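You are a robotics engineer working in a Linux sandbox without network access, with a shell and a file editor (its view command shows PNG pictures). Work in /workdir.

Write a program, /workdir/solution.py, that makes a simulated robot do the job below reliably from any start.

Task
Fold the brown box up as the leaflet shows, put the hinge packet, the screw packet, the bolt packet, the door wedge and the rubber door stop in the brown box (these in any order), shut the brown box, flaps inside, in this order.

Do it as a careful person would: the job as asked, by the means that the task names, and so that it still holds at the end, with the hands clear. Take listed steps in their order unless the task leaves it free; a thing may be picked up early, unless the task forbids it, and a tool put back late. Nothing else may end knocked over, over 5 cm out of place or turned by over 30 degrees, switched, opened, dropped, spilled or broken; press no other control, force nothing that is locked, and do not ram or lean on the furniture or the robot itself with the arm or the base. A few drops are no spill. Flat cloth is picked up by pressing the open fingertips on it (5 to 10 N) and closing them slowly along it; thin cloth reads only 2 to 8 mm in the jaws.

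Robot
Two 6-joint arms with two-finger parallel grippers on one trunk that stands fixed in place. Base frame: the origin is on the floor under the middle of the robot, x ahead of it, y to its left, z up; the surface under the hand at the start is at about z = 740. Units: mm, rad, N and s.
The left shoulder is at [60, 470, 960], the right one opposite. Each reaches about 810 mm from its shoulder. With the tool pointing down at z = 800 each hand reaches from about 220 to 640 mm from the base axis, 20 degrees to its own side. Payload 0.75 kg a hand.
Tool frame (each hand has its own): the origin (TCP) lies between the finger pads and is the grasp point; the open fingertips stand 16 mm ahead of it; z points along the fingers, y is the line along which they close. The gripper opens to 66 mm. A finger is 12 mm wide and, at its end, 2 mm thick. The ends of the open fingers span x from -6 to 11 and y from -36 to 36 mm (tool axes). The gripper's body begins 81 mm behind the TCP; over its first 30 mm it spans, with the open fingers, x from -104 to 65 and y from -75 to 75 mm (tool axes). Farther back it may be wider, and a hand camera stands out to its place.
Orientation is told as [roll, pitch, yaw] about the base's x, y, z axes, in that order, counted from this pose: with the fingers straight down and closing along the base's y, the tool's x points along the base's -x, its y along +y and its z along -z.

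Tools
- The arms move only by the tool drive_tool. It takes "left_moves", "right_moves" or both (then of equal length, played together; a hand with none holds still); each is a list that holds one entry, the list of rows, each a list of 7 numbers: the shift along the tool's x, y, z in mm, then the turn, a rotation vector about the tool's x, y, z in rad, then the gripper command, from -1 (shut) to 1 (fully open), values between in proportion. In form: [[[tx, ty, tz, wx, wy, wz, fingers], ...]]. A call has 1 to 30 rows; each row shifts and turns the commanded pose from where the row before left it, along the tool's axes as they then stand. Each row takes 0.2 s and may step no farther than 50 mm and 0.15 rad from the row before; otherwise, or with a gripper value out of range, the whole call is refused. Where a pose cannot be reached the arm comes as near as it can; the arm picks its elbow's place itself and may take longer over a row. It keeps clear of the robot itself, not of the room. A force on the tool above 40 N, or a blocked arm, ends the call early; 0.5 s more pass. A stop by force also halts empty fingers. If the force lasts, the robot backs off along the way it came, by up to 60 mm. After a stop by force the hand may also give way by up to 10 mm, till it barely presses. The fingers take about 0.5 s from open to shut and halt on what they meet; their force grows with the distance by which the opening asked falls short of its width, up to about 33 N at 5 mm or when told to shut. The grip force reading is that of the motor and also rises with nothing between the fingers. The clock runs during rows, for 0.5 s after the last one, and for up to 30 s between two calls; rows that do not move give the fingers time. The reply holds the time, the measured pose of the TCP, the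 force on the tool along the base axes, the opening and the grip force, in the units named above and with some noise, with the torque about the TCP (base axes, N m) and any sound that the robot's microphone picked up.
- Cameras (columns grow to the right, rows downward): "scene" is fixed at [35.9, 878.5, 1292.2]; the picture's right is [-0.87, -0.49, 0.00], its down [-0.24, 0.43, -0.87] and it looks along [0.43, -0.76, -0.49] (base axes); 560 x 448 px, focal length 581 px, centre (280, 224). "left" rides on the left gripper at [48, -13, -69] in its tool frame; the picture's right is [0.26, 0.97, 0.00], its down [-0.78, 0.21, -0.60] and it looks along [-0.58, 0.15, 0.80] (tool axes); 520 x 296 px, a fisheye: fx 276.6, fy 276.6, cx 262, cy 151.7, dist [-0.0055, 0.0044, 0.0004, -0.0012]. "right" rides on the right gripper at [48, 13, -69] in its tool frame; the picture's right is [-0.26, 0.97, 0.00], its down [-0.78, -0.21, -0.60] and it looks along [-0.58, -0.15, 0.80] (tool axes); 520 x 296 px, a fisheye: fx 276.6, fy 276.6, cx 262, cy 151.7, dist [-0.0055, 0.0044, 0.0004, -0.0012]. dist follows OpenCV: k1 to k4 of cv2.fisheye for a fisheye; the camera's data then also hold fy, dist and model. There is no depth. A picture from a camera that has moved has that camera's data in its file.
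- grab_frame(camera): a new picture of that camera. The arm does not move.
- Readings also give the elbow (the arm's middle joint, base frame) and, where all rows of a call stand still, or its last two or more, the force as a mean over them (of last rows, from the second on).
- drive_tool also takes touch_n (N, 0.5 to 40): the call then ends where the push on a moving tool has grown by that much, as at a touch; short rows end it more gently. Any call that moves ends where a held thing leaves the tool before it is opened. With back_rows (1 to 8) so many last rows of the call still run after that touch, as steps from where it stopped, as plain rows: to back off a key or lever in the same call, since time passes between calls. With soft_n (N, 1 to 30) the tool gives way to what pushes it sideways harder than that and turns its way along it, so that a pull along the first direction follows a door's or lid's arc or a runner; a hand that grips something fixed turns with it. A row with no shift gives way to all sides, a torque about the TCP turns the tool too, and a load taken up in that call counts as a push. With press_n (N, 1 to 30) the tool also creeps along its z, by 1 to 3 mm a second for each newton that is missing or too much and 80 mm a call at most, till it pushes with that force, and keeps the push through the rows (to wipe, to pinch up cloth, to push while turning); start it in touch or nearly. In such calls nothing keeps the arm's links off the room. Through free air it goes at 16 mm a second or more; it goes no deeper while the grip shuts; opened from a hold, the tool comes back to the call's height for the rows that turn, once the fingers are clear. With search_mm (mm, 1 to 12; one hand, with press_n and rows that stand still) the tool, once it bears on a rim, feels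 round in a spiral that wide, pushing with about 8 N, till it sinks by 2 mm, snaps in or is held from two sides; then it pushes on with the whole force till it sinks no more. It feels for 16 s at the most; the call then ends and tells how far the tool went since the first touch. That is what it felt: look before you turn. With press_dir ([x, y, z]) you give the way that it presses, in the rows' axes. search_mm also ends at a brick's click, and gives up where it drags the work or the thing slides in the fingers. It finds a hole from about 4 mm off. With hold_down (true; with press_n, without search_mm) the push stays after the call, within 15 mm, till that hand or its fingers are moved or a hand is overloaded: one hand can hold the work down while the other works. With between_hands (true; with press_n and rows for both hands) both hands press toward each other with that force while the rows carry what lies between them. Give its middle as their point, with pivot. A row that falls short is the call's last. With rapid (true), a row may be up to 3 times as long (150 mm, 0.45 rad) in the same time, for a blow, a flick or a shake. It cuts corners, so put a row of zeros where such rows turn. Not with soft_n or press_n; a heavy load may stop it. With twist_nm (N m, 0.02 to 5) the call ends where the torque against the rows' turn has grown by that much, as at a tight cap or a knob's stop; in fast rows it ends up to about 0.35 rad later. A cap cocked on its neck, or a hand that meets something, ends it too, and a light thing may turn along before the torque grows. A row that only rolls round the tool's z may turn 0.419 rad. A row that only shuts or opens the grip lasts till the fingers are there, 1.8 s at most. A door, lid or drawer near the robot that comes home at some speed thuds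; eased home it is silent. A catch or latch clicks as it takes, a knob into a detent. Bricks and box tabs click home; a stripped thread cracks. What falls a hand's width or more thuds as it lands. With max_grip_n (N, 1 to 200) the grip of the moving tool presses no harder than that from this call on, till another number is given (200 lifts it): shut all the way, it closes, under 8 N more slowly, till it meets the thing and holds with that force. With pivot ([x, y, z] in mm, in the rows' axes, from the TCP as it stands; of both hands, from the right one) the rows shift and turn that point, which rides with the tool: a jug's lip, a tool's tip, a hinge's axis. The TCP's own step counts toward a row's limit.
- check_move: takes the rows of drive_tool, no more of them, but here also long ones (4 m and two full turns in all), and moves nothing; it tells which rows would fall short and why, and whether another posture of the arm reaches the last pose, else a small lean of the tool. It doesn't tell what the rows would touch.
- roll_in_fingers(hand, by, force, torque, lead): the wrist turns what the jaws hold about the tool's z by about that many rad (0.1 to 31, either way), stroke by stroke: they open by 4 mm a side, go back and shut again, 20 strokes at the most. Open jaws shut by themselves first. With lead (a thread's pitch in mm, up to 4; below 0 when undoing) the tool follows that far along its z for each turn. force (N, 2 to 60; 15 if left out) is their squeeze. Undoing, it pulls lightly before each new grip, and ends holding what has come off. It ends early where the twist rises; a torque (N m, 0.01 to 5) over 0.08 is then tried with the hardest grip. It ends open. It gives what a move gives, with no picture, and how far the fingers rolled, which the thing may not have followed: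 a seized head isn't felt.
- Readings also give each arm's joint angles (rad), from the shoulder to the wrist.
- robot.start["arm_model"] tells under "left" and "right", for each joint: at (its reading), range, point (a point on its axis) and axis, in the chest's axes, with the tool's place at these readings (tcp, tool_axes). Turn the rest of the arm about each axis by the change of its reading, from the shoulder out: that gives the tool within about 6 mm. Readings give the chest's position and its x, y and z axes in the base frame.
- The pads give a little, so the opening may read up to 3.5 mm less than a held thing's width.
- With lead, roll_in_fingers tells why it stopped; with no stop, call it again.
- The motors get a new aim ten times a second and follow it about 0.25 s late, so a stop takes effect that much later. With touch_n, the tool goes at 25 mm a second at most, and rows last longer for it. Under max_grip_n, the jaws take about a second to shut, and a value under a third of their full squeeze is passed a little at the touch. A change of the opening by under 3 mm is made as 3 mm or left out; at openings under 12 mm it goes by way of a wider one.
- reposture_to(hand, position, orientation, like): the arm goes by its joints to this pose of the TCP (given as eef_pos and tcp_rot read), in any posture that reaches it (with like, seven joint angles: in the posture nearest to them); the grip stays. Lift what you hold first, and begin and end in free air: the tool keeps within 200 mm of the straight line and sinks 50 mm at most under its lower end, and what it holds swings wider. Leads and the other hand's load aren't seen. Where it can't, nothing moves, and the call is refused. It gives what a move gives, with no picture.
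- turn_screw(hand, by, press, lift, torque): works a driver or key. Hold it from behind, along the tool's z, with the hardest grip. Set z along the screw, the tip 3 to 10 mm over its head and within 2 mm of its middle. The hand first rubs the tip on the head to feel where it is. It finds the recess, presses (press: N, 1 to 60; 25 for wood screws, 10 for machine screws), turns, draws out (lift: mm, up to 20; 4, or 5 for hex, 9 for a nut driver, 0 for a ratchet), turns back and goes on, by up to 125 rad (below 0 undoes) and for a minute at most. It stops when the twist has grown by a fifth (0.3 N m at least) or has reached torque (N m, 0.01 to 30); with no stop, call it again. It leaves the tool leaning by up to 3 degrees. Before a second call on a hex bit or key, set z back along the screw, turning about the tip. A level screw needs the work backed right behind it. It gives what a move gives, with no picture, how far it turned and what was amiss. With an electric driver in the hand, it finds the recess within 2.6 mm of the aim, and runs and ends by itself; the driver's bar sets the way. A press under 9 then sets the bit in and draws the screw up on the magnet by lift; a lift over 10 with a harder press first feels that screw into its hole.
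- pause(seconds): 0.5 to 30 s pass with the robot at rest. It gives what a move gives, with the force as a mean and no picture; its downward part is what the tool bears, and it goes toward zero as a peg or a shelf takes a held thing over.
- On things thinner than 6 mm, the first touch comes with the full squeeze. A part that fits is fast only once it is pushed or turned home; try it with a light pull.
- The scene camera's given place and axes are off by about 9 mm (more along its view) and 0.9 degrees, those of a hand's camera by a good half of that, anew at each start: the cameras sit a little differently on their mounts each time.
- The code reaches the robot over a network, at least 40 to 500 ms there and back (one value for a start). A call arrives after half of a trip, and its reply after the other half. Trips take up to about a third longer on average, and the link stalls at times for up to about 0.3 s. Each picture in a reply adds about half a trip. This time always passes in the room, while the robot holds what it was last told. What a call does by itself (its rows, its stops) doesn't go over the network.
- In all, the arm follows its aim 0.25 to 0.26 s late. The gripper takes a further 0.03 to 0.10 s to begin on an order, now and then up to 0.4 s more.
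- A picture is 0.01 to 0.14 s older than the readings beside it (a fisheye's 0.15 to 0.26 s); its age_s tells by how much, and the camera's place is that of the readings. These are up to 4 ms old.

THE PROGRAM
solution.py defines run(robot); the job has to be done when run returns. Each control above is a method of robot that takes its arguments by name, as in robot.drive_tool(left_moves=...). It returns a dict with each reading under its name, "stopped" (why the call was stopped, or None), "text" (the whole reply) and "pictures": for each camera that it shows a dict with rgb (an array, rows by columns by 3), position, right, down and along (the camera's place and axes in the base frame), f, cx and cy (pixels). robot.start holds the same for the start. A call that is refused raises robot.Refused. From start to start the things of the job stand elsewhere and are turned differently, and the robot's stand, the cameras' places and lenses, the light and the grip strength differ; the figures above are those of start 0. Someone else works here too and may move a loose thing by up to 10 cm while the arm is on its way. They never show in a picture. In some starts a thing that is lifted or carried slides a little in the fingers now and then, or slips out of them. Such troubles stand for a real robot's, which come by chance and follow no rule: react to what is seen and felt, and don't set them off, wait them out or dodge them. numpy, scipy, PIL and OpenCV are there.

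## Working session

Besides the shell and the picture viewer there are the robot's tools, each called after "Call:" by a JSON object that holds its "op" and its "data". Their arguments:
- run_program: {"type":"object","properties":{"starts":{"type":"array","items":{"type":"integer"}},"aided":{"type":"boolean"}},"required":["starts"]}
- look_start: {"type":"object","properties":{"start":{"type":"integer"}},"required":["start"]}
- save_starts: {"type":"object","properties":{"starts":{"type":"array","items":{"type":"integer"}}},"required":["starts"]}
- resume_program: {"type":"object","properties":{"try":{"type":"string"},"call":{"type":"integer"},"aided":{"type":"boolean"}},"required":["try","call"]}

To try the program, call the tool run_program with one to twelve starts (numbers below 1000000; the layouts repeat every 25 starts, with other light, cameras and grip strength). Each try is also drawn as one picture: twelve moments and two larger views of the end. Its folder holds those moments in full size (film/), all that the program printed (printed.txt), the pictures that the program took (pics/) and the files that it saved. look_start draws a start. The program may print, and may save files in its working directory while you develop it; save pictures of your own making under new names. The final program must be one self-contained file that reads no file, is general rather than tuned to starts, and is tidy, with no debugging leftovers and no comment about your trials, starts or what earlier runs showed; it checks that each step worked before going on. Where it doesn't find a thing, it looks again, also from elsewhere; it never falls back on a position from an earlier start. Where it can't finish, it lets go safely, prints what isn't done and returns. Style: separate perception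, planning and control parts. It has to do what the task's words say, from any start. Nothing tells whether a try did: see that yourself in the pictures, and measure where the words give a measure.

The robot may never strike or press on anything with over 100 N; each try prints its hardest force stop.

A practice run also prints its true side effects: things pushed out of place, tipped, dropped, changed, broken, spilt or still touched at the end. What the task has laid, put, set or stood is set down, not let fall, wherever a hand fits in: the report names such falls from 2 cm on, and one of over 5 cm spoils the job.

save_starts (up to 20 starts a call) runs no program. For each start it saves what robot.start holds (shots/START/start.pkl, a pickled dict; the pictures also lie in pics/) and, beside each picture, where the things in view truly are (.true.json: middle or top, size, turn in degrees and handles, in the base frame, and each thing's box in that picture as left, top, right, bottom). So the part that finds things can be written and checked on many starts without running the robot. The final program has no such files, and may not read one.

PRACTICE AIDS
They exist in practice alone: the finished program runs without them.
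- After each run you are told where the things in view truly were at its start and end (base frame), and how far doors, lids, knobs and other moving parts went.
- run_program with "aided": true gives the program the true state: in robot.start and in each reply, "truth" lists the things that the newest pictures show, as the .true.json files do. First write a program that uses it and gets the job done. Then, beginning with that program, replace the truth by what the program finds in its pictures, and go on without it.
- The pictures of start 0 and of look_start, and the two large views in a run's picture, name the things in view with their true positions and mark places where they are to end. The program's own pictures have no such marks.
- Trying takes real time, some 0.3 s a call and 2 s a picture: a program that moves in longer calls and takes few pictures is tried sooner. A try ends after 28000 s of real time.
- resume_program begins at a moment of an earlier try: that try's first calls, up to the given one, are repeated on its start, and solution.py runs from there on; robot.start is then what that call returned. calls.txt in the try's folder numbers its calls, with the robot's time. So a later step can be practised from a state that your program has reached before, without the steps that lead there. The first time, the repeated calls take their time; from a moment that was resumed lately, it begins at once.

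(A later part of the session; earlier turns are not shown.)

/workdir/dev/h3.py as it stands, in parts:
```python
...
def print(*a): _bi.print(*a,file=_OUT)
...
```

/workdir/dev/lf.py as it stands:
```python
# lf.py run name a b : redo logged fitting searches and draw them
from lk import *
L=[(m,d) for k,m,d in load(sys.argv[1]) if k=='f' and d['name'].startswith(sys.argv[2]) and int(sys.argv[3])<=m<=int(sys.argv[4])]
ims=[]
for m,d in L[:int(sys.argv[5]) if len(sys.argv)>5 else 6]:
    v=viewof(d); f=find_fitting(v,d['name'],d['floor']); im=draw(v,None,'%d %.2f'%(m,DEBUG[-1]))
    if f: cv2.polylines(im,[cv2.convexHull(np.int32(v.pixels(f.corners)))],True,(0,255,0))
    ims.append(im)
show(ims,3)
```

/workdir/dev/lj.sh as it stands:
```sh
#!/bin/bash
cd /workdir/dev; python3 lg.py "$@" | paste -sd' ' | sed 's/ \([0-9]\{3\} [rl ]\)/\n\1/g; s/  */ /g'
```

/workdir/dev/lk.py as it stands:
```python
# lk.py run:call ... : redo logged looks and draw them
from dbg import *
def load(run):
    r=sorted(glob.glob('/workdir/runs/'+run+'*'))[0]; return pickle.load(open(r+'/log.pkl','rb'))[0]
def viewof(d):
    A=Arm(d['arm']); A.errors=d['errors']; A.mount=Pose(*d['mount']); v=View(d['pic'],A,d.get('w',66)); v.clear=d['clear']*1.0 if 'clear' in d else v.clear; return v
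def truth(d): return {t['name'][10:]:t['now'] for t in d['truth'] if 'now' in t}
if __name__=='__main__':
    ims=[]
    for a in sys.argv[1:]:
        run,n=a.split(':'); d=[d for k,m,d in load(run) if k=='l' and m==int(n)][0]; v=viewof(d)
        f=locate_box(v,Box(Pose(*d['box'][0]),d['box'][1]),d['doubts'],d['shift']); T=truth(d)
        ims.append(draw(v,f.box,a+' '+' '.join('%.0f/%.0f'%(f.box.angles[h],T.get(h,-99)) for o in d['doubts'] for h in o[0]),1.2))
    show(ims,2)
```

```bash
cd /workdir && for s in 27:516 28:514 29:513 32:514 42:510; do r=${s%:*}; c=${s#*:}; echo "## $r"; sed -n '/^== 9/,$p' runs/070_start$r/out.txt | cut -c1-200 | grep -v ==;  dev/lj.sh 070_start$r $((c+3)) $((c+22)) lrm | grep -v "w3[05]\.\| 2[67][0-9] [78][0-9]\]" | tail -n +3 | head -12; done; grep -A8 "^== 7" runs/070_start25/out.txt | head -5; grep -B6 "^== 7" runs/070_start25/out.txt; cd dev; python3 lk.py 070_start25:511 070_start25:520 070_start25:522 070_start25:546
```

```text
## 27
528 r 383,-7,1 d[ 3. -0.] -1 s0.80/70 *lid 67/67 *fl 56/57
537 r 381,-6,1 d[ 5. -1.] -0 s0.70/87 *bw 88/? *lid 88/94 *fl 88/86 rfe 86/90 fle 86/90
539 r 380,-6,1 d[ 6. -1.] -0 s0.82/86 *bw 86/? *lid 94/94 *fl 88/86 rfe 86/90 fle 86/90
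523 l [3 16 118] [3 16 118] z[0 -35] F[-5 6 3] w0.0 g24 
525 r [36 -150 130] [-30 -149 130] z[1 46] F[-1 -1 -4] w65.5 g0 
526 l [2 -4 85] [2 -4 85] z[-0 -28] F[-4 7 2] w0.0 g24 
527 r [55 -149 164] [-10 -148 164] z[0 56] F[-5 -1 1] w65.5 g0 
528 look [382.6 -6.7 741.8] 1 {'lid flap': 56, 'lid': 67}
529 r [35 -101 94] [-30 -100 94] z[0 35] F[-4 -4 2] w65.5 g0 
530 r [25 -59 81] [-41 -60 81] z[-0 35] F[-5 -9 0] w65.5 g0 
531 l [-2 -10 70] [-2 -10 70] z[-0 -27] F[-6 7 4] w0.0 g24 r [20 -61 55] [-46 -63 56] z[-1 35] F[1 -1 2] w65.5 g0 
532 r [30 -132 100] [-35 -132 99] z[0 35] F[5 3 -2] w65.5 g0 
533 l [-3 -10 46] [-3 -10 46] z[-1 -26] F[-6 6 8] w0.0 g24 
534 l [-2 -14 152] [-2 -14 152] z[0 -28] F[-0 -1 -3] w0.0 g23 
535 l [-34 436 227] [-35 370 228] z[-0 -1] F[5 -1 0] w66.0 g0 
## 28
525 l 389,13,-179 d[-2. -3.] -1 s0.89/76 *lid 65/66 *fl 59/50 llw 104/98
534 l 388,2,-179 d[1. 1.] 0 s0.87/106 *bw 87/? *lid 89/94 *fl 90/86 rfe 86/90
520 r [-4 16 121] [-4 16 121] z[-1 -35] F[5 6 3] w0.0 g22 
522 l [37 -150 131] [-29 -150 131] z[-0 45] F[1 0 -4] w65.9 g0 
523 r [-4 -6 89] [-4 -6 89] z[-0 -28] F[5 6 3] w0.0 g23 
524 l [18 -147 165] [-48 -147 165] z[0 55] F[5 -1 3] w65.9 g0 
525 look [388.8 13.2 738.2] -179 {'lid flap': 59, 'lid': 65}
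526 l [34 -101 94] [-32 -101 95] z[-0 34] F[5 -5 1] w65.9 g0 
527 l [38 -63 82] [-27 -62 82] z[0 35] F[4 -8 2] w65.9 g0 
528 l [41 -67 56] [-25 -66 56] z[0 35] F[-1 -2 2] w65.9 g0 r [-3 -8 68] [-3 -8 68] z[-0 -27] F[5 7 3] w0.0 g23 
529 l [35 -133 99] [-31 -134 99] z[-0 35] F[-5 4 -2] w65.9 g0 
530 r [-2 -11 48] [-2 -11 48] z[0 -27] F[6 7 9] w0.0 g23 
531 r [-3 -12 151] [-3 -12 151] z[-1 -27] F[-0 0 -3] w0.0 g23 
532 r [56 377 229] [57 443 228] z[-1 -0] F[-5 -2 1] w65.5 g0 
## 29
525 l 390,6,-179 d[-1.  3.] 0 s0.83/64 *lid 59/63 *fl 58/56 llw 114/98
535 l 391,1,-180 d[0. 4.] -0 s0.91/111 *bw 87/? *lid 91/94 *fl 91/85
520 r [-9 17 125] [-9 17 125] z[-2 -35] F[5 7 2] w0.0 g16 
521 l [126 -45 99] [90 -45 98] z[0 45] F[-3 5 -4] w36.1 g0 
522 l [33 -147 129] [-32 -148 129] z[-0 45] F[-0 -0 -4] w65.8 g0 
523 r [-9 -5 94] [-9 -5 94] z[-2 -28] F[6 7 2] w0.0 g16 
524 l [13 -145 163] [-52 -145 163] z[0 55] F[6 -2 2] w65.8 g0 
525 look [390.4 5.6 738.1] -179 {'lid flap': 58, 'lid': 59}
526 l [30 -92 110] [-35 -93 110] z[-1 35] F[3 -4 2] w65.8 g0 
527 l [33 -93 108] [-33 -94 108] z[-0 35] F[-2 -0 1] w65.8 g0 
528 l [38 -59 93] [-28 -59 94] z[0 35] F[5 -10 1] w65.8 g0 
529 l [44 -66 68] [-22 -65 68] z[1 35] F[-1 -3 2] w65.8 g0 r [-7 -10 74] [-7 -10 74] z[-2 -27] F[6 6 4] w0.0 g17 
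530 l [34 -135 109] [-32 -135 109] z[0 35] F[-5 3 -3] w65.8 g0 
531 r [-6 -10 47] [-6 -10 47] z[-1 -26] F[4 4 4] w0.0 g17 
## 32
525 l 414,-11,179 d[5. 1.] 0 s0.85/74 *lid 66/67 *fl 59/55 llw 108/97
535 l 412,-12,178 d[7. 2.] -0 s0.86/103 *bw 89/? *lid 87/94 *fl 90/86 fle 86/90
519 r [0 263 91] [0 263 91] z[-0 -46] F[-1 1 2] w0.0 g26 
520 r [-4 14 121] [-4 14 121] z[-1 -35] F[5 6 1] w0.0 g26 
522 l [31 -150 132] [-35 -150 132] z[-0 46] F[1 -2 -3] w65.5 g0 
523 r [-3 -6 89] [-3 -6 89] z[-1 -28] F[5 7 2] w0.0 g26 
524 l [13 -149 162] [-52 -149 162] z[-0 56] F[5 -2 2] w65.5 g0 
525 look [414.1 -11.3 741.1] 179 {'lid flap': 59, 'lid': 66}
526 l [32 -99 94] [-33 -100 95] z[-1 35] F[6 -5 2] w65.5 g0 
527 l [33 -98 93] [-33 -99 93] z[-0 35] F[5 -3 2] w65.5 g0 
528 l [38 -60 81] [-28 -60 82] z[-0 35] F[5 -9 1] w65.5 g0 
529 l [41 -64 56] [-24 -62 56] z[0 35] F[-1 -2 1] w65.5 g0 r [-1 -11 72] [-1 -11 72] z[-0 -27] F[7 7 5] w0.0 g26 
530 l [31 -137 97] [-34 -137 97] z[-0 34] F[-6 3 -2] w65.5 g0 
531 r [-0 -12 48] [-0 -12 48] z[-0 -26] F[6 6 8] w0.0 g26 
## 42
521 l 402,5,-180 d[3. 1.] -0 s0.86/71 *lid 67/68 *fl 60/57
530 l 398,7,180 d[6. 1.] -1 s0.85/106 *bw 86/? *lid 88/92 *fl 92/88
518 l [34 -150 129] [-32 -150 128] z[0 46] F[-1 -0 -4] w66.1 g0 
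519 r [-4 -4 84] [-4 -4 84] z[-0 -27] F[5 6 1] w0.0 g18 
520 l [15 -149 162] [-51 -148 162] z[1 56] F[4 -2 1] w66.1 g0 
521 look [401.8 5.4 740.1] -180 {'lid flap': 60, 'lid': 67}
522 l [34 -100 89] [-32 -100 88] z[0 35] F[4 -4 1] w66.1 g0 
523 l [36 -61 80] [-30 -62 80] z[-0 35] F[5 -9 -0] w66.1 g0 
524 l [43 -65 53] [-24 -65 53] z[0 35] F[-1 -1 1] w66.1 g0 r [-2 -9 66] [-2 -9 66] z[-0 -26] F[5 7 5] w0.0 g18 
525 l [33 -137 94] [-33 -137 93] z[0 35] F[-5 3 -3] w66.1 g0 
526 r [0 -11 47] [0 -11 47] z[0 -26] F[6 6 13] w0.0 g18 
527 r [-1 -13 145] [-1 -13 145] z[-0 -27] F[0 0 -3] w0.0 g18 
528 r [62 371 228] [62 437 228] z[0 -0] F[-5 -1 0] w66.1 g0 
529 l [-6 -188 156] [60 -188 156] z[0 28] F[-4 4 0] w66.1 g0 
== 7 raise the back wall and the lid call 408 t 1008.5 real 2091 cpu 135
414 r 397,-9,179 d[6. 3.] -0 s0.93/122 
420 r 399,-9,180 d[5. 3.] 0 s0.93/128 *bw 19/19
427 l 397,-8,179 d[6. 2.] -0 s0.92/122 *bw 38/? *lid 2/?
== 8 put the fittings in the box call 427 t 1067.9 real 2223 cpu 142
364 r 394,-15,179 d[6. 3.] -0 s0.96/96 *llw 32/31
373 r 390,-13,179 d[6. 2.] 0 s0.93/127 *llw 72/70
381 r 394,-13,179 d[6. 2.] -0 s0.89/124 *llw 98/97
391 r 396,-13,179 d[5. 2.] 0 s0.94/80 *fl 24/25
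400 r 394,-13,179 d[9. 4.] 0 s0.95/80 *fl 52/49
408 r 398,-10,179 d[7. 4.] 0 s0.94/57 *fl 68/66
== 7 raise the back wall and the lid call 408 t 1008.5 real 2091 cpu 135
```

View /workdir/v/a.png

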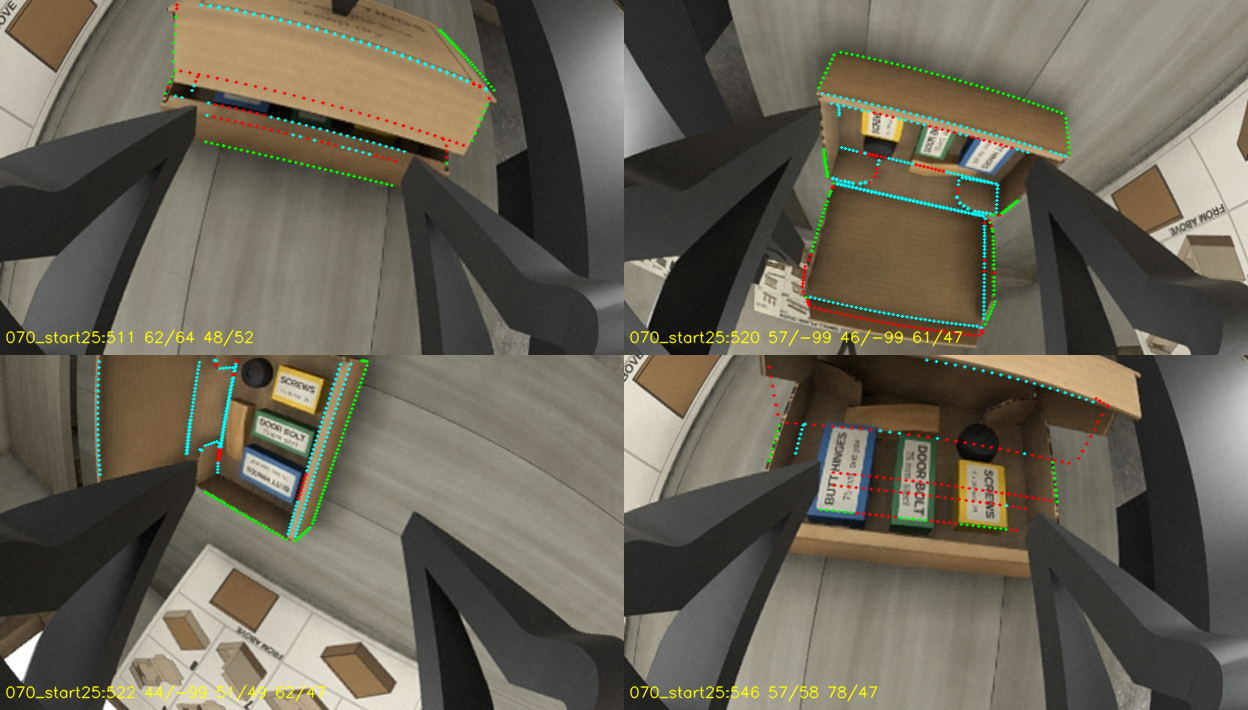

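```bash
cd /workdir && sed -n 1,110p src/c_model.py; cat > dev/hist.py <<'E'
# hist.py run names... : true angles at each look
from lk import *
names=sys.argv[2].split(',')
for run in sys.argv[1].split(','):
    out=[];last=None
    for k,n,d in load(run):
        if k=='l':
            T=truth(d); s='/'.join('%.1f'%T[x] if x in T else '?' for x in names)
            if s!=last and s.strip('?/'): out.append('%d:%s'%(n,s))
            last=s
    print(run,*out[-int(sys.argv[3]) if len(sys.argv)>3 else 0:])
E
cd dev; python3 hist.py 070_start25,070_start27,070_start28,070_start29,070_start32,070_start42 "left side,right side" 30
```

```text
# The box frame has its origin on the table under the middle of the base, y toward the lid, z up.
CARD = 1.4                      # half the card's thickness; the hinges lie at this height
SIDE_X, END_Y, EAR_Y, WALL = 106.55, 81.55, 78.2, 48.05
WING_X, LID = 102.0, 153.15
Panel = namedtuple('Panel', 'parent hinge outward outline')


def sided(kind, sign):
    return ('right ' if sign > 0 else 'left ') + kind


def _panels():
    """The flat blank: each panel's parent, hinge, direction away from the hinge and convex outline."""
    def band(y0, half0, y1, half1):
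        return [(-half0, y0), (half0, y0), (half1, y1), (-half1, y1)]

    panels = {
        'base': (None, (0, 0), (0, 1), band(-END_Y, SIDE_X, END_Y, SIDE_X)),
        'front wall': ('base', (0, -END_Y), (0, -1), band(-END_Y, 108, -129.6, 108)),
        'wall top': ('front wall', (0, -129.6), (0, -1), band(-129.6, 105, -136.3, 105)),
        'inner wall': ('wall top', (0, -136.3), (0, -1), band(-136.3, 104.6, -181, 102)),
        'back wall': ('base', (0, END_Y), (0, 1), band(END_Y, 108, 129.6, 108)),
        'lid': ('back wall', (0, 129.6), (0, 1), band(129.6, WING_X, 282.7, WING_X)),
        'lid flap': ('lid', (0, 282.7), (0, 1), band(282.7, 97, 322, 86)),
    }
    for s in (1, -1):
        side = sided('side', s)
        for name, parent, hinge, outward, outline in (
                ('side', 'base', (SIDE_X, 0), (1, 0), [(SIDE_X, -EAR_Y), (154.8, -EAR_Y), (154.8, EAR_Y), (SIDE_X, EAR_Y)]),
                ('front ear', side, (132, -EAR_Y), (0, -1),
                 [(110.6, -EAR_Y), (153.3, -EAR_Y), (153.3, -117), (143.8, -137), (110.6, -137)]),
                ('back ear', side, (132, EAR_Y), (0, 1),
                 [(110.6, EAR_Y), (153.3, EAR_Y), (153.3, 112.3), (143.2, 132.4), (110.6, 132.4)]),
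                ('lid wing', 'lid', (WING_X, 206), (1, 0),
                 [(WING_X, 135.2), (112, 137.5), (122, 146), (132, 160), (142.3, 179.2), (142.3, 259.8), (WING_X, 275.2)]),
                ('tab', 'inner wall', (60, -181), (0, -1), [(43, -181), (77, -181), (77, -184.2), (43, -184.2)])):
            panels[sided(name, s)] = (parent, (s * hinge[0], hinge[1]), (s * outward[0], outward[1]),
                                      [(s * x, y) for x, y in outline])
    return {name: Panel(parent, vec(*hinge, 0), vec(*outward, 0), np.c_[outline, np.zeros(len(outline))])
            for name, (parent, hinge, outward, outline) in panels.items()}


PANELS = _panels()
NAMES = list(PANELS)


def _outline_edges(panel):
    """Each edge of a panel as (start, end, outward normal)."""
    for a, b in zip(panel.outline, np.roll(panel.outline, -1, 0)):
        normal = unit(np.cross(b - a, UP))
        yield a, b, normal * np.sign(normal @ (a - panel.outline.mean(0)))


def _panel_planes():
    """Each panel as nine half-spaces n . p <= d; the first two are its faces."""
    planes = []
    for panel in PANELS.values():
        own = [np.r_[UP, CARD], np.r_[-UP, CARD]] + [np.r_[n, n @ a] for a, _, n in _outline_edges(panel)]
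        planes.append(own + [own[-1]] * (9 - len(own)))
    return np.array(planes)


def _edge_samples(spacing=5.0):
    """Points along the edges of both faces of every panel: panel index, point, tangent, lies on a crease."""
    samples = []
    for index, panel in enumerate(PANELS.values()):
        for a, b, normal in _outline_edges(panel):
            length = np.linalg.norm(b - a) - 4
            crease = normal @ panel.outward < -0.999 and re.search('side|front wall|back wall|lid', NAMES[index])
            count = int(length / spacing) if length > spacing else 0
            for along in 2 + (np.arange(count) + 0.5) / max(count, 1) * length:
                samples += [(index, a + unit(b - a) * along + UP * z, unit(b - a), bool(crease)) for z in (CARD, -CARD)]
    return [np.array(column) for column in zip(*samples)]


PLANES = _panel_planes()
EDGE_PANEL, EDGE_POINT, EDGE_TANGENT, EDGE_CREASE = _edge_samples()


def family(names):
    """The named panels and all that hang on them."""
    found = set(names)
    for name, panel in PANELS.items():
        if panel.parent in found:
            found.add(name)
    return found


class Shape:
    """The panels in the box frame for given hinge angles."""

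    def __init__(self, angles):
        self.places = {'base': Pose(UP * CARD, np.eye(3))}
        for name, panel in list(PANELS.items())[1:]:
            self.places[name] = self.places[panel.parent]
            if angles.get(name, 0):
                fold = turn(vec(panel.outward[1], -panel.outward[0], 0), angles[name])
                self.places[name] = self.places[name].then(Pose(panel.hinge - fold @ panel.hinge, fold))
        self.origins, self.axes = (np.array(column) for column in zip(*self.places.values()))

    def edge_points(self, chosen):
        panels = EDGE_PANEL[chosen]
        return np.einsum('nij,nj->ni', self.axes[panels], EDGE_POINT[chosen]) + self.origins[panels]

    def edge_tangents(self, chosen):
        return np.einsum('nij,nj->ni', self.axes[EDGE_PANEL[chosen]], EDGE_TANGENT[chosen])

    def trace(self, eye, points):
        """What the rays from the eye through the points meet first: panel index or -1, distance, normal.
070_start25 145:5.2/? 154:22.8/? 163:36.2/? 173:70.2/70.0 204:84.8/85.9 218:84.8/86.1 226:85.2/86.1 233:85.1/86.2 239:85.1/? 252:85.5/? 263:85.5/86.4 272:85.4/86.4 281:85.4/86.3 305:89.5/89.6 309:89.3/89.5 325:?/89.5 353:89.3/? 364:89.2/? 373:89.2/89.5 381:89.2/89.4 414:?/89.4 420:?/89.5 511:89.1/? 520:89.1/90.3 522:?/90.3 534:89.1/90.3 555:91.6/91.6 560:?/91.6 582:?/91.6 613:?/91.6
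070_start27 121:69.6/0.1 130:?/0.1 139:?/13.4 149:?/25.4 158:?/36.6 168:68.8/70.6 195:86.9/85.1 208:87.1/85.1 214:87.1/85.6 221:87.2/85.5 228:87.1/? 234:87.5/? 240:87.4/? 251:87.4/85.9 270:87.4/85.8 275:87.3/85.8 292:89.6/89.5 305:89.7/89.5 315:89.7/? 345:89.6/? 364:?/89.4 383:89.6/89.3 417:89.5/89.3 424:89.7/? 430:89.6/? 437:89.5/? 444:89.5/89.1 474:89.5/? 528:?/89.1 537:89.8/?
070_start28 104:?/33.7 114:?/53.1 123:?/71.2 129:0.1/71.3 139:7.3/71.0 148:25.9/70.9 157:37.2/? 166:69.2/70.7 182:?/87.4 200:86.0/87.5 205:85.9/87.4 213:85.9/87.7 222:86.3/87.7 231:86.3/87.8 237:86.3/87.7 244:86.3/? 251:86.6/? 262:86.6/88.0 304:88.6/88.6 310:88.9/88.9 316:88.9/89.1 325:?/89.1 353:88.9/? 372:88.9/89.0 409:?/89.8 415:?/89.9 444:89.0/89.9 457:?/89.9 525:88.9/? 534:?/90.3
070_start29 93:0.0/0.0 103:?/19.8 112:?/32.6 123:0.1/67.3 137:12.1/67.0 146:26.6/66.7 155:37.1/66.7 165:67.1/66.6 197:84.3/85.7 211:84.3/85.9 217:84.7/85.9 225:84.6/86.0 230:?/85.9 236:?/86.2 254:84.9/86.2 263:84.9/86.1 272:84.8/86.1 297:88.6/88.6 302:89.2/89.2 318:?/89.2 338:?/89.1 348:89.1/? 375:89.1/89.1 417:?/89.5 424:?/89.7 431:?/89.5 454:89.1/89.5 469:?/89.5 525:89.1/? 535:?/89.9
070_start32 93:0.0/0.0 102:6.4/? 112:21.5/? 122:30.6/? 132:47.3/? 140:70.3/? 145:70.4/0.1 154:70.2/19.2 164:70.1/32.8 174:70.1/50.1 183:?/70.6 210:85.5/86.4 216:85.5/86.3 224:85.5/86.6 232:85.8/86.5 240:85.8/86.6 245:?/86.6 251:?/86.9 269:86.1/86.8 293:86.0/86.8 311:89.1/89.2 316:89.2/89.2 333:?/89.2 363:89.1/? 399:89.1/89.1 423:?/89.6 430:?/89.8 484:?/89.7 525:89.1/? 535:?/90.0
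070_start42 104:0.0/0.0 113:20.1/? 122:35.9/? 133:72.2/? 139:72.3/0.2 148:?/19.4 158:?/33.4 169:?/70.8 196:85.7/86.3 201:85.7/86.2 209:85.6/86.5 215:86.0/86.5 222:85.9/86.6 227:?/86.5 241:?/86.8 252:86.2/86.7 295:88.7/88.7 300:89.1/89.1 307:89.1/89.2 317:?/89.2 337:?/89.1 347:89.1/? 365:89.1/89.1 410:?/89.2 416:?/89.3 521:89.0/? 530:?/89.7
```

```bash
cd /workdir/dev; cat >> hist.py <<'E'
E
sed -i "s/if k=='l':/if k in 'lf':/" hist.py; python3 hist.py 070_start25,070_start27,070_start28,070_start29,070_start32,070_start42,070_start26,070_start41 "lid flap" 14;  python3 hist.py 070_start25,070_start27,070_start28,070_start29,070_start32,070_start42,070_start26,070_start41 "back wall,lid" 14; grep -n "flap" ../dev/notes* 2>/dev/null | head
```

```text
070_start25 325:0.3 391:25.3 400:49.4 408:66.2 427:66.0 446:66.0 462:66.0 511:52.1 520:46.7 555:17.6 572:16.8 582:17.1 603:16.5 613:17.1
070_start27 174:0.0 228:0.0 292:0.0 315:0.3 400:26.0 409:48.7 417:72.1 437:72.0 444:71.9 479:71.9 492:71.9 504:71.9 528:56.9 537:85.5
070_start28 42:0.0 139:0.0 173:0.0 237:0.0 316:0.0 325:0.3 390:28.2 402:66.1 423:65.9 444:65.9 460:65.9 525:50.4 534:86.1
070_start29 230:0.0 297:0.0 309:0.0 318:0.3 375:0.4 393:25.5 402:50.2 411:71.6 424:71.5 431:71.4 454:71.4 472:71.4 525:55.7 535:85.4
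070_start32 183:-0.0 189:0.0 245:0.0 311:0.0 333:0.3 399:27.7 409:53.2 417:70.8 423:70.7 438:70.6 459:70.6 474:70.6 525:54.9 535:85.8
070_start42 175:0.0 227:0.0 295:0.0 307:0.0 317:0.3 382:24.5 391:48.6 399:73.3 410:73.2 424:73.0 452:73.0 467:73.0 521:56.7 530:87.8
070_start26 41:0.0 85:-0.0 128:-0.0 161:0.0 217:0.0 296:0.0 306:0.3 371:25.2 380:54.3 387:67.8 394:67.7 408:67.6 449:67.5 461:67.9
070_start41 110:-0.0 152:0.0 207:0.0 272:0.0 282:0.0 291:0.3 348:0.4 365:26.7 374:51.0 382:69.1 393:69.1 406:69.0 426:66.3 436:69.5
070_start25 459:35.8/? 462:35.8/4.1 476:?/4.1 499:35.8/? 511:90.5/63.7 522:?/49.1 527:?/48.4 546:71.8/58.3 560:?/49.6 572:68.0/59.3 582:?/52.3 591:?/51.8 603:68.5/59.1 613:?/52.3
070_start27 417:-0.0/0.0 424:0.1/? 430:20.1/? 437:36.6/? 446:34.9/4.2 462:?/4.2 474:34.9/4.2 490:34.9/? 492:34.9/4.2 502:34.9/? 504:34.9/4.2 513:34.9/? 528:90.5/67.2 537:?/94.2
070_start28 336:-0.0/0.0 353:-0.0/-0.0 363:-0.0/0.0 409:0.1/? 415:19.3/? 426:36.3/6.1 437:36.3/? 447:35.7/5.8 457:35.6/? 460:?/5.8 487:35.6/5.8 499:?/5.8 525:90.5/66.2 534:?/93.6
070_start29 431:32.7/? 434:32.7/2.6 448:32.3/? 457:32.3/2.6 469:32.3/? 472:?/2.6 474:32.3/2.6 484:32.2/? 486:?/2.6 498:32.2/? 500:32.2/2.6 513:32.2/? 525:90.5/63.0 535:?/94.4
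070_start32 423:0.0/? 430:19.4/? 441:35.6/4.9 455:35.6/? 457:35.6/4.9 471:35.6/? 474:35.6/4.9 484:35.6/? 486:?/4.9 500:35.6/? 502:35.6/4.8 514:35.6/? 525:90.5/66.6 535:?/93.9
070_start42 434:?/4.3 437:35.9/4.3 450:34.4/? 452:34.4/4.0 464:34.4/? 467:?/4.0 469:34.4/4.0 480:34.4/? 482:?/4.0 494:34.4/? 496:?/4.0 510:34.4/? 521:90.5/67.9 530:?/91.7
070_start26 326:-0.0/0.0 371:-0.0/-0.0 380:-0.0/0.0 394:0.1/? 401:20.2/-0.4 408:35.4/? 411:35.4/4.6 423:?/4.6 427:35.4/4.6 441:34.3/? 452:33.9/4.2 461:28.3/3.8 463:?/3.8 468:28.3/3.8
070_start41 310:-0.0/0.0 365:-0.0/-0.0 374:0.0/-0.0 382:-0.0/0.0 393:0.0/? 399:18.6/? 406:?/4.8 409:36.6/4.8 411:?/4.8 424:36.6/? 426:35.4/4.1 436:32.7/4.0 438:?/4.0 443:32.7/4.0
```

```bash
cd /workdir && for s in 33 43 30; do echo "### $s"; sed -n '/^== 1/,$p' runs/070_start$s/out.txt | cut -c1-200; done; cd dev; python3 lf.py 070_start33 screw 38 70 9; cp ../v/a.png ../v/b.png;  python3 lf.py 070_start43 screw 38 70 9
```

```text
### 33
== 1 make room for folding call 38 t 118.3 real 352 cpu 54
41 bolt p 313,427,61 [-5.1  3. ] 0  0.55
41 hinge  441,350,56 [-4.7  3.8] 0  0.38
44 rubber 379,-350,69 [4.8 5.9] 16  0.41
44 door w 492,-340,87 [3.7 3.2] 1  0.38
FAILED 68 Trouble('not to be seen: screw packet')

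### 43
== 1 make room for folding call 38 t 109.0 real 353 cpu 55
41 hinge  409,329,-68 [-5.3 -5.3] -1  0.53
44 door w 348,-347,101 [-9.1 -0.2] -1  0.58
44 rubber 539,-324,-68 [-6.7  2.6] 0  0.33
47 bolt p 567,351,159 [-9.1 -3.6] 0  0.42
FAILED 68 Trouble('not to be seen: screw packet')

### 30
== 1 make room for folding call 38 t 111.8 real 348 cpu 55
41 screw  453,408,89 [ 8.5 -7.3] 0  0.51
44 rubber 364,-445,11 [ 0.5 -2.7] 26  0.43
47 hinge  338,360,74 [ 7.7 -6.7] -1  0.52
50 door w 564,-314,133 [ 1.7 -6.6] -1  0.37
53 bolt p 695,267,-14 [ 10.7 -10.3] 0  0.56
55 bolt p 698,267,-14 [  8.  -10.5] 0  0.52
67 door w 566,-314,132 [ 0.5 -7. ] 0  0.32
78 door w 541,-322,-180 [ 0.2 -6.6] -1  0.42
moving the door wedge aside: the door wedge is not in the fingers
85 door w 580,-343,178 [ 1.2 -7.7] 0  0.44
87 door w 580,-343,179 [ 1.3 -7.5] -1  0.66
99 door w 541,-340,-180 [ 1.6 -7. ] -1  0.35
110 door w 541,-341,180 [ 1.4 -6.3] -1  0.35
121 door w 541,-340,-180 [ 1.7 -6.8] 0  0.39
FAILED 128 Trouble('moving the door wedge aside did not succeed')
```

View /workdir/v/b.png

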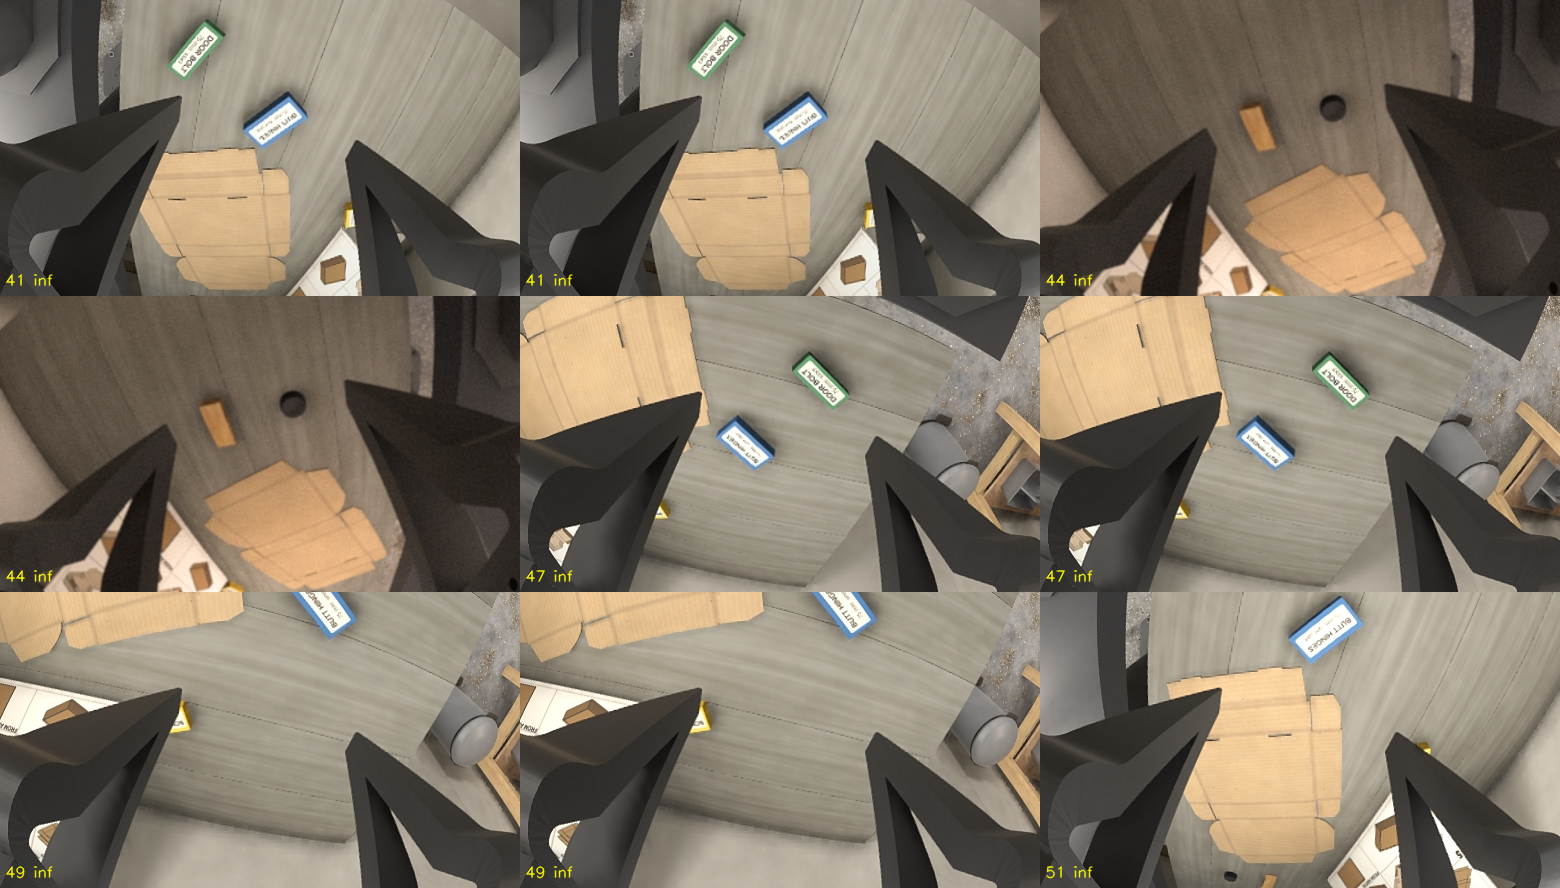

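View /workdir/v/a.png

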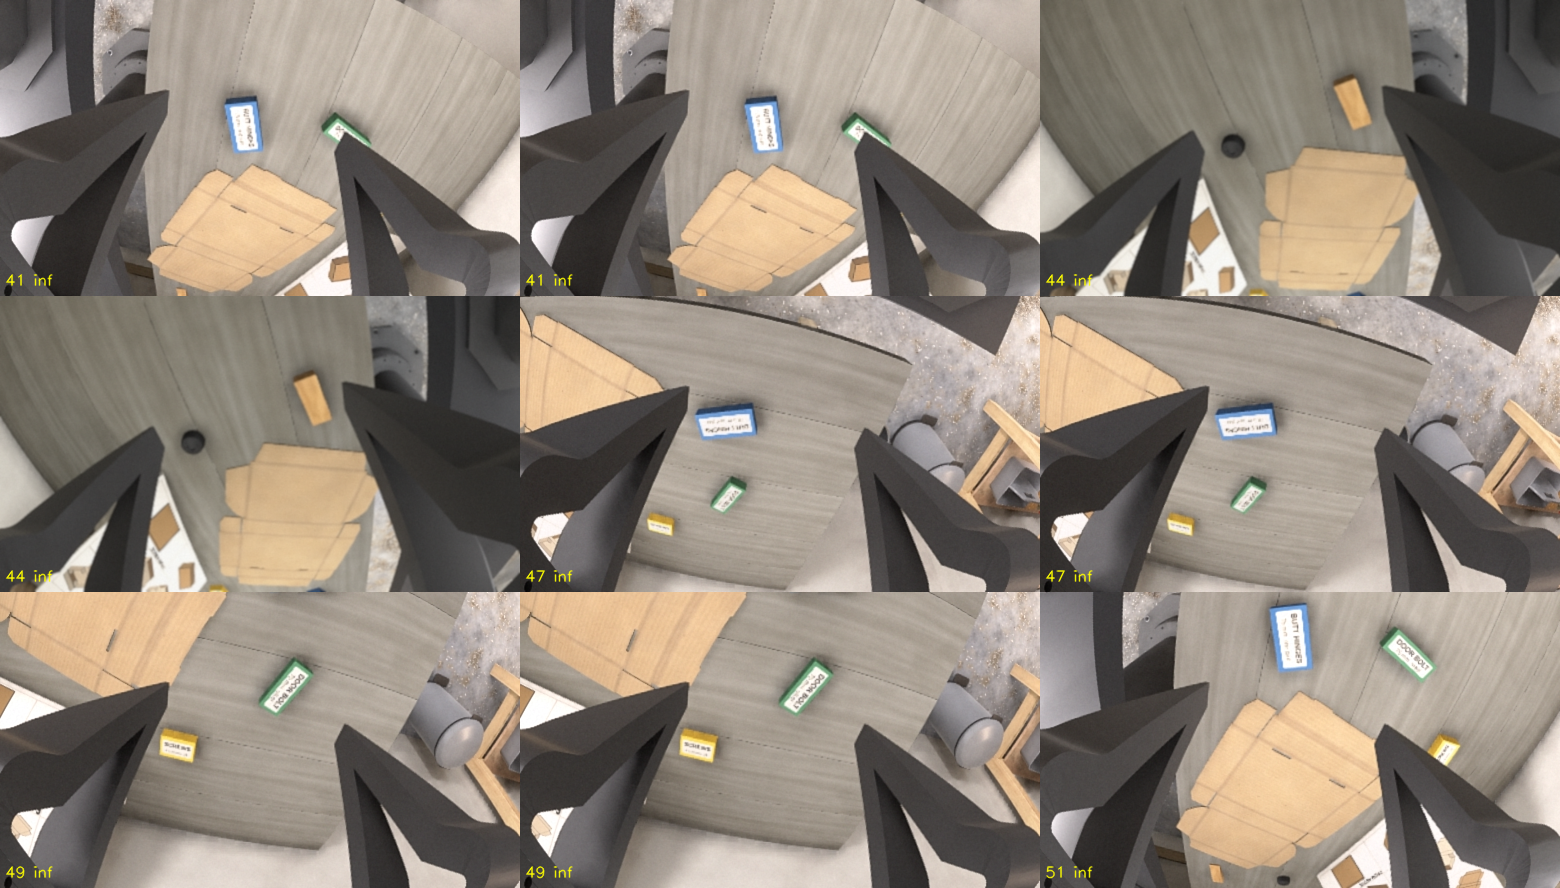

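```bash
cd /workdir/dev; cat dbg.py | head -40; sed -n 1,75p ../src/a_head.py; sed -n 110,173p ../src/c_model.py
```

```text
from prog import *
import prog,pickle,glob,sys,time
sys.path.insert(0,'/workdir'); from mont import mont
np.set_printoptions(precision=2,suppress=True,linewidth=200)
def draw(view,box,txt='',sc=1.):
    im=view.lens['rgb'][:,:,::-1].copy(); im=cv2.resize(im,None,fx=sc,fy=sc,interpolation=cv2.INTER_CUBIC)
    if box is not None:
        e=Edges(view,box)
        if len(e.chosen):
            at,n=e.in_picture(box); s=e.support(box)
            for p,k,v in zip(at,e.kind,s): cv2.circle(im,tuple(np.round(((p+.5)*sc-.5)*16).astype(int)),16,[(0,255,0),(255,255,0),(255,0,0)][k] if v>.5 else (0,0,255),-1,cv2.LINE_AA,4)
    cv2.putText(im,txt,(5,int(285*sc)),0,.5,(0,255,255),1,cv2.LINE_AA); return im
def show(ims,cols=3): cv2.imwrite('/workdir/v/a.png',mont(ims,cols))
def truebox(things):
    A=[];B=[];ang={}
    for t in things:
        n=t['name'].replace('brown box ','')
        if t['name']=='brown box': A.append((0,0));B.append(t['centre'][:2]); yaw=t['yaw']
        if n in PANELS and 'now' in t: ang[n]=t['now']
    for t in things:
        n=t['name'].replace('brown box ','')
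        if n in ang and 'ear' not in n:
            p=PANELS[n]; ch=[];k=p.parent
            while k!='base': ch.append(k); k=PANELS[k].parent
            if all(k in ang for k in ch): A.append(Shape(ang).places[p.parent].outward(p.hinge)[:2]); B.append(t['pivot'][:2])
    if not A: return None,ang
    A=np.array(A,float);B=np.array(B,float);a=A-A.mean(0);b=B-B.mean(0)
    th=np.degrees(np.arctan2(np.sum(a[:,0]*b[:,1]-a[:,1]*b[:,0]),np.sum(a*b))) if len(A)>2 else (yaw if 'yaw' in dir() else None)
    if th is None: return None,ang
    return Pose.on_table(*(B.mean(0)-turn(UP,th)[:2,:2]@A.mean(0)),th),ang
"""Fold the cardboard box as its leaflet shows, pack the five door fittings and shut it.

The file has five parts: models (arm, box, fittings), perception, planning, control and the job.
Lengths are in mm, forces in N, hinge angles in degrees and joint angles in rad.
"""
import re
from collections import namedtuple
from itertools import cycle

import cv2
import numpy as np
from scipy.ndimage import map_coordinates
from scipy.optimize import least_squares, minimize
from scipy.spatial.transform import Rotation

# ======================================================================================
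# Models
# ======================================================================================

TABLE = 740.0
X, Y, UP = np.eye(3)


class Trouble(Exception):
    """A step did not go as planned."""


class OutOfReach(Trouble):
    """No way was found for an arm to make a move."""


def vec(*values):
    return np.array(values, float)


def unit(v):
    return np.asarray(v, float) / np.linalg.norm(v)


def sin(degrees):
    return np.sin(np.radians(degrees))


def cos(degrees):
    return np.cos(np.radians(degrees))


def wrap(degrees):
    return (degrees + 180) % 360 - 180


def rotation(rotvec):
    return cv2.Rodrigues(np.array(rotvec, float))[0]


def rotvec_of(matrix):
    return Rotation.from_matrix(matrix).as_rotvec()


def turn(axis, degrees):
    return rotation(unit(axis) * np.radians(degrees))


def tool_axes(along, closing):
    """Axes of a tool whose fingers point along one direction and close nearest to another."""
    z = unit(along)
    y = unit(closing - z * np.dot(closing, z))
    return np.column_stack([np.cross(y, z), y, z])


def rolled(axes):
    """The same grasp with the hand rolled by half a turn."""
    return axes * [-1, -1, 1]


        """What the rays from the eye through the points meet first: panel index or -1, distance, normal.

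        Cut edges that do not face upward look dark and count as nothing.
        """
        rays = (points - eye) / np.linalg.norm(points - eye, axis=1, keepdims=True)
        normals = np.einsum('kij,kpj->kpi', self.axes, PLANES[..., :3])
        room = PLANES[..., 3] + np.einsum('kpi,ki->kp', normals, self.origins - eye)
        rate = (rays @ normals.reshape(-1, 3).T).reshape(len(rays), *room.shape)
        reach = room / np.where(np.abs(rate) < 1e-9, 1e-9, rate)
        entries = np.where(rate < 0, reach, -np.inf)
        face, entry = entries.argmax(2), entries.max(2)
        normal = normals[np.arange(len(NAMES)), face]
        met = (entry > 0) & (entry < np.where(rate >= 0, reach, np.inf).min(2)) & ((face < 2) | (normal[..., 2] > 0.3))
        entry = np.where(met, entry, np.inf)
        ray, first = np.arange(len(rays)), entry.argmin(1)
        return np.where(met.any(1), first, -1), entry[ray, first], normal[ray, first]


Box = namedtuple('Box', 'pose angles')


# A stance is one way for a fitting to lie: its corners, long along x, and where along x it is best held.
Stance = namedtuple('Stance', 'corners hold')


def _block(length, width, height):
    return Stance(np.array([(x * length / 2, y * width / 2, z * height)
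                            for x in (-1, 1) for y in (-1, 1) for z in (0, 1)]), 0.0)


def _packet(length, width, height):
    return [_block(length, width, height), _block(length, height, width)]


def _wedge():
    profile = [(-42, 0), (42, 0), (42, 2.5), (-28, 20), (-42, 20)]
    return [Stance(np.array([(x, y, z) for x, z in profile for y in (-15, 15)], float), -14.0)] + [
        Stance(np.array([(x, way * (y - 10), z) for x, y in profile for z in (0, 30)], float), -33.0) for way in (1, -1)]


def _puck():
    rings = np.array([(r * cos(a), r * sin(a), z) for a in range(0, 360, 15) for r, z in ((19, 0), (19, 16), (16.5, 20))])
    return [Stance(rings, 0.0), Stance(rings[:, [0, 2, 1]] + (0, -10, 19), 0.0)]


STANCES = {'hinge packet': _packet(84, 44, 19), 'screw packet': _packet(56, 40, 20), 'bolt packet': _packet(80, 32, 19),
           'door wedge': _wedge(), 'rubber door stop': _puck()}
PACKETS = [name for name in STANCES if 'packet' in name]


class Fitting(namedtuple('Fitting', 'name stance pose')):
    """One of the things to be packed, as it lies."""

    @property
    def corners(self):
        return self.pose.outward(self.stance.corners)

    @property
    def size(self):
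        return np.ptp(self.stance.corners, axis=0)

    @property
    def is_round(self):
        return abs(self.size[0] - self.size[1]) < 1
```

```bash
cd /workdir; dev/lj.sh 070_start30 66 128 rmw | cut -c1-150;  sed -n 75,203p src/a_head.py
```

```text
66 r [568 -227 944] [520 -272 943] z[-0 0] F[-1 -2 -4] w66.0 g0 68 r [550 -345 777] [598 -300 777] z[3 -4] F[0 -1 2] w66.0 g0 69 r [551 -346 745] [600
100 r [556 -373 779] [556 -307 779] z[0 -0] F[1 0 2] w65.8 g0 
101 r [555 -373 745] [555 -307 745] z[0 0] F[2 -0 2] w65.8 g0 
102 r [554 -354 743] [554 -326 743] z[-0 0] F[4 2 3] w28.8 g33 
103 r [555 -354 778] [555 -325 778] z[-0 -0] F[-1 0 -4] w28.8 g33 
104 r [553 -354 782] [553 -326 782] z[-0 -0] F[9 3 -4] w28.8 g33 
105 r [552 -355 744] [552 -326 744] z[-0 -0] F[-1 -1 3] w28.8 g33 
106 r [552 -359 820] [552 -320 820] z[-0 0] F[-1 0 -4] w39.0 g0 
107 r [552 -382 822] [551 -316 822] z[0 -0] F[9 3 -2] w66.0 g0 
109 r [598 -400 943] [598 -334 944] z[0 0] F[-13 -3 -4] w66.0 g0 
111 r [554 -374 779] [555 -308 779] z[0 0] F[1 1 2] w66.0 g0 
112 r [552 -373 744] [553 -307 744] z[-0 0] F[1 0 2] w66.0 g0 
113 r [552 -355 743] [552 -326 743] z[-0 -0] F[3 0 4] w28.8 g32 
114 r [553 -354 778] [553 -325 778] z[-0 -0] F[-1 -0 -4] w28.8 g33 
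115 r [554 -353 783] [553 -325 783] z[0 0] F[5 0 -4] w28.8 g33 
116 r [553 -354 743] [553 -325 743] z[-0 -0] F[1 -1 2] w28.8 g32 
117 r [553 -359 817] [552 -320 817] z[0 -0] F[-0 -1 -3] w39.0 g0 
118 r [552 -382 821] [551 -316 821] z[-0 -0] F[9 2 -2] w66.0 g0 
120 r [598 -401 942] [598 -335 942] z[0 0] F[-13 -3 -3] w66.0 g0 
122 r [555 -374 778] [555 -308 778] z[0 -0] F[-0 -0 2] w66.0 g0 
123 r [553 -373 743] [553 -307 742] z[-0 -0] F[-3 -2 2] w66.0 g0 
124 r [554 -354 742] [553 -325 742] z[-0 -0] F[-2 -1 3] w28.8 g33 
125 r [555 -354 778] [555 -325 777] z[-0 -0] F[1 -0 -5] w28.8 g32 
126 r [553 -353 782] [553 -324 782] z[-0 -0] F[9 2 -3] w28.8 g33 
127 r [552 -354 744] [552 -325 744] z[-0 -0] F[-1 -1 2] w28.8 g32 
128 r [553 -358 819] [553 -319 819] z[0 -0] F[-1 -0 -4] w39.0 g0 

class Pose(namedtuple('Pose', 'origin axes')):
    """A rigid placement."""

    @classmethod
    def on_table(cls, x, y, yaw):
        return cls(vec(x, y, TABLE), turn(UP, yaw))

    @property
    def yaw(self):
        return np.degrees(np.arctan2(self.axes[1, 0], self.axes[0, 0]))

    def outward(self, points):
        return np.asarray(points, float) @ self.axes.T + self.origin

    def inward(self, points):
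        return (np.asarray(points, float) - self.origin) @ self.axes

    def then(self, inner):
        return Pose(self.outward(inner.origin), self.axes @ inner.axes)

    def inverse(self):
        return Pose(-self.origin @ self.axes, self.axes.T)

    def nudged(self, step):
        """Shifted by step[:3] and turned by the rotation vector step[3:], both in its own axes."""
        return self.then(Pose(step[:3], rotation(step[3:])))


BASE = Pose(np.zeros(3), np.eye(3))
TIP = vec(3, 0, 16)             # the middle between the fingertips, in the tool frame
OPEN = 66.0
DOWN = tool_axes(-UP, Y)


def _about_y(angle):
    c, s = np.cos(angle), np.sin(angle)
    return np.array([[c, 0, s], [0, 1, 0], [-s, 0, c]])


def _about_z(angle):
    c, s = np.cos(angle), np.sin(angle)
    return np.array([[c, -s, 0], [s, c, 0], [0, 0, 1]])


class Arm:
    """Kinematics of one arm, with the errors of its readings and of its camera's mount."""

    UPPER, FOREARM, HAND = vec(59.55, 0, 300), 300.0, 199.8
    LOWEST = vec(-3.054, -1.815, 0.035, -3.054, -1.8326, -3.054)
    HIGHEST = vec(3.054, 1.2217, 3.1067, 3.054, 2.199, 3.054)
    STIFFNESS = vec(75, 250, 220, 50, 50, 20)       # N m / rad

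    def __init__(self, name):
        self.name, self.side = name, 1 if name == 'left' else -1
        self.shoulder = vec(60, 470 * self.side, 960)
        self.mount = None
        self.trunk = 181.0              # the least x to which the gripper's body may be sent
        self.errors = np.zeros(16)      # 6 joint offsets, 4 sags under gravity, 6 of the mount

    def chain(self, q):
        """The tool's pose, and a point on each joint's axis with its direction."""
        s = -self.side
        waist = _about_z(s * q[0])
        upper = waist @ _about_y(q[1])
        fore = upper @ _about_y(q[2])
        roll = fore @ _about_z(s * q[3])
        bend = roll @ _about_y(q[4])
        tool = bend @ _about_z(s * q[5])
        elbow = self.shoulder + upper @ self.UPPER
        wrist = elbow + fore[:, 2] * self.FOREARM
        points = np.array([self.shoulder, self.shoulder, elbow, wrist, wrist, wrist])
        axes = np.array([s * waist[:, 2], waist[:, 1], upper[:, 1], s * fore[:, 2], roll[:, 1], s * bend[:, 2]])
        return Pose(wrist + tool[:, 2] * self.HAND, tool), points, axes

    def forward(self, q):
        return self.chain(q)[0]

    def jacobian(self, q):
        tool, points, axes = self.chain(q)
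        return np.vstack([np.cross(axes, tool.origin - points).T, axes.T])

    def stretch(self, tool):
        """Distance from the shoulder to the wrist."""
        return np.linalg.norm(tool.origin - tool.axes[:, 2] * self.HAND - self.shoulder)

    def inverse(self, tool):
        """Joint angles for a tool pose; the arm stretched toward it if it is too far."""
        s = -self.side
        wrist = tool.origin - tool.axes[:, 2] * self.HAND - self.shoulder
        upper, crank = np.linalg.norm(self.UPPER), np.arctan2(self.UPPER[0], self.UPPER[2])
        elbow = np.arccos(np.clip((wrist @ wrist - upper ** 2 - self.FOREARM ** 2) / (2 * upper * self.FOREARM), -1, 1))
        waist = np.arctan2(wrist[1], wrist[0])
        lift = (np.arctan2(np.hypot(*wrist[:2]), wrist[2]) - crank
                - np.arctan2(self.FOREARM * np.sin(elbow), upper + self.FOREARM * np.cos(elbow)))
        m = (_about_z(waist) @ _about_y(lift + elbow + crank)).T @ tool.axes
        return vec(s * waist, lift, elbow + crank, s * np.arctan2(m[1, 2], m[0, 2]),
                   np.arccos(np.clip(m[2, 2], -1, 1)), s * np.arctan2(m[2, 1], -m[2, 0]))

    def gravity(self, q):
        """Rough torques (N m) of the arm's own weight."""
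        tool, points, axes = self.chain(q)
        shoulder, elbow, wrist = points[1:4]
        torque = np.zeros(6)
        for kg, centre, last in ((1.0, 0.3 * shoulder + 0.7 * elbow, 2), (0.8, (elbow + wrist) / 2, 3),
                                 (0.9, wrist + 80 * tool.axes[:, 2], 6)):
            lever = centre - points[:last]
            torque[:last] += 0.00981 * kg * (lever[:, 0] * axes[:last, 1] - lever[:, 1] * axes[:last, 0])
        return torque

    def misreading(self, q):
        """How far the true joint angles lie from the ones read."""
        return self.errors[:6] + np.r_[0, self.errors[6:10], 0] * self.gravity(q)

    def true_tool(self, q):
        return self.forward(q + self.misreading(q))

    def true_camera(self, q):
        return self.true_tool(q).then(self.mount.nudged(self.errors[10:]))

    def joints_for(self, tool):
        """The readings at which the tool truly has this pose."""
        q = self.inverse(tool)
        return q - self.misreading(q - self.errors[:6])

    def give(self, q, force, lever):
        """How far the joints yield when a point at `lever` from the TCP pushes with a force."""
        return self.jacobian(q).T @ np.r_[force, np.cross(lever, force)] / 1000 / self.STIFFNESS
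```

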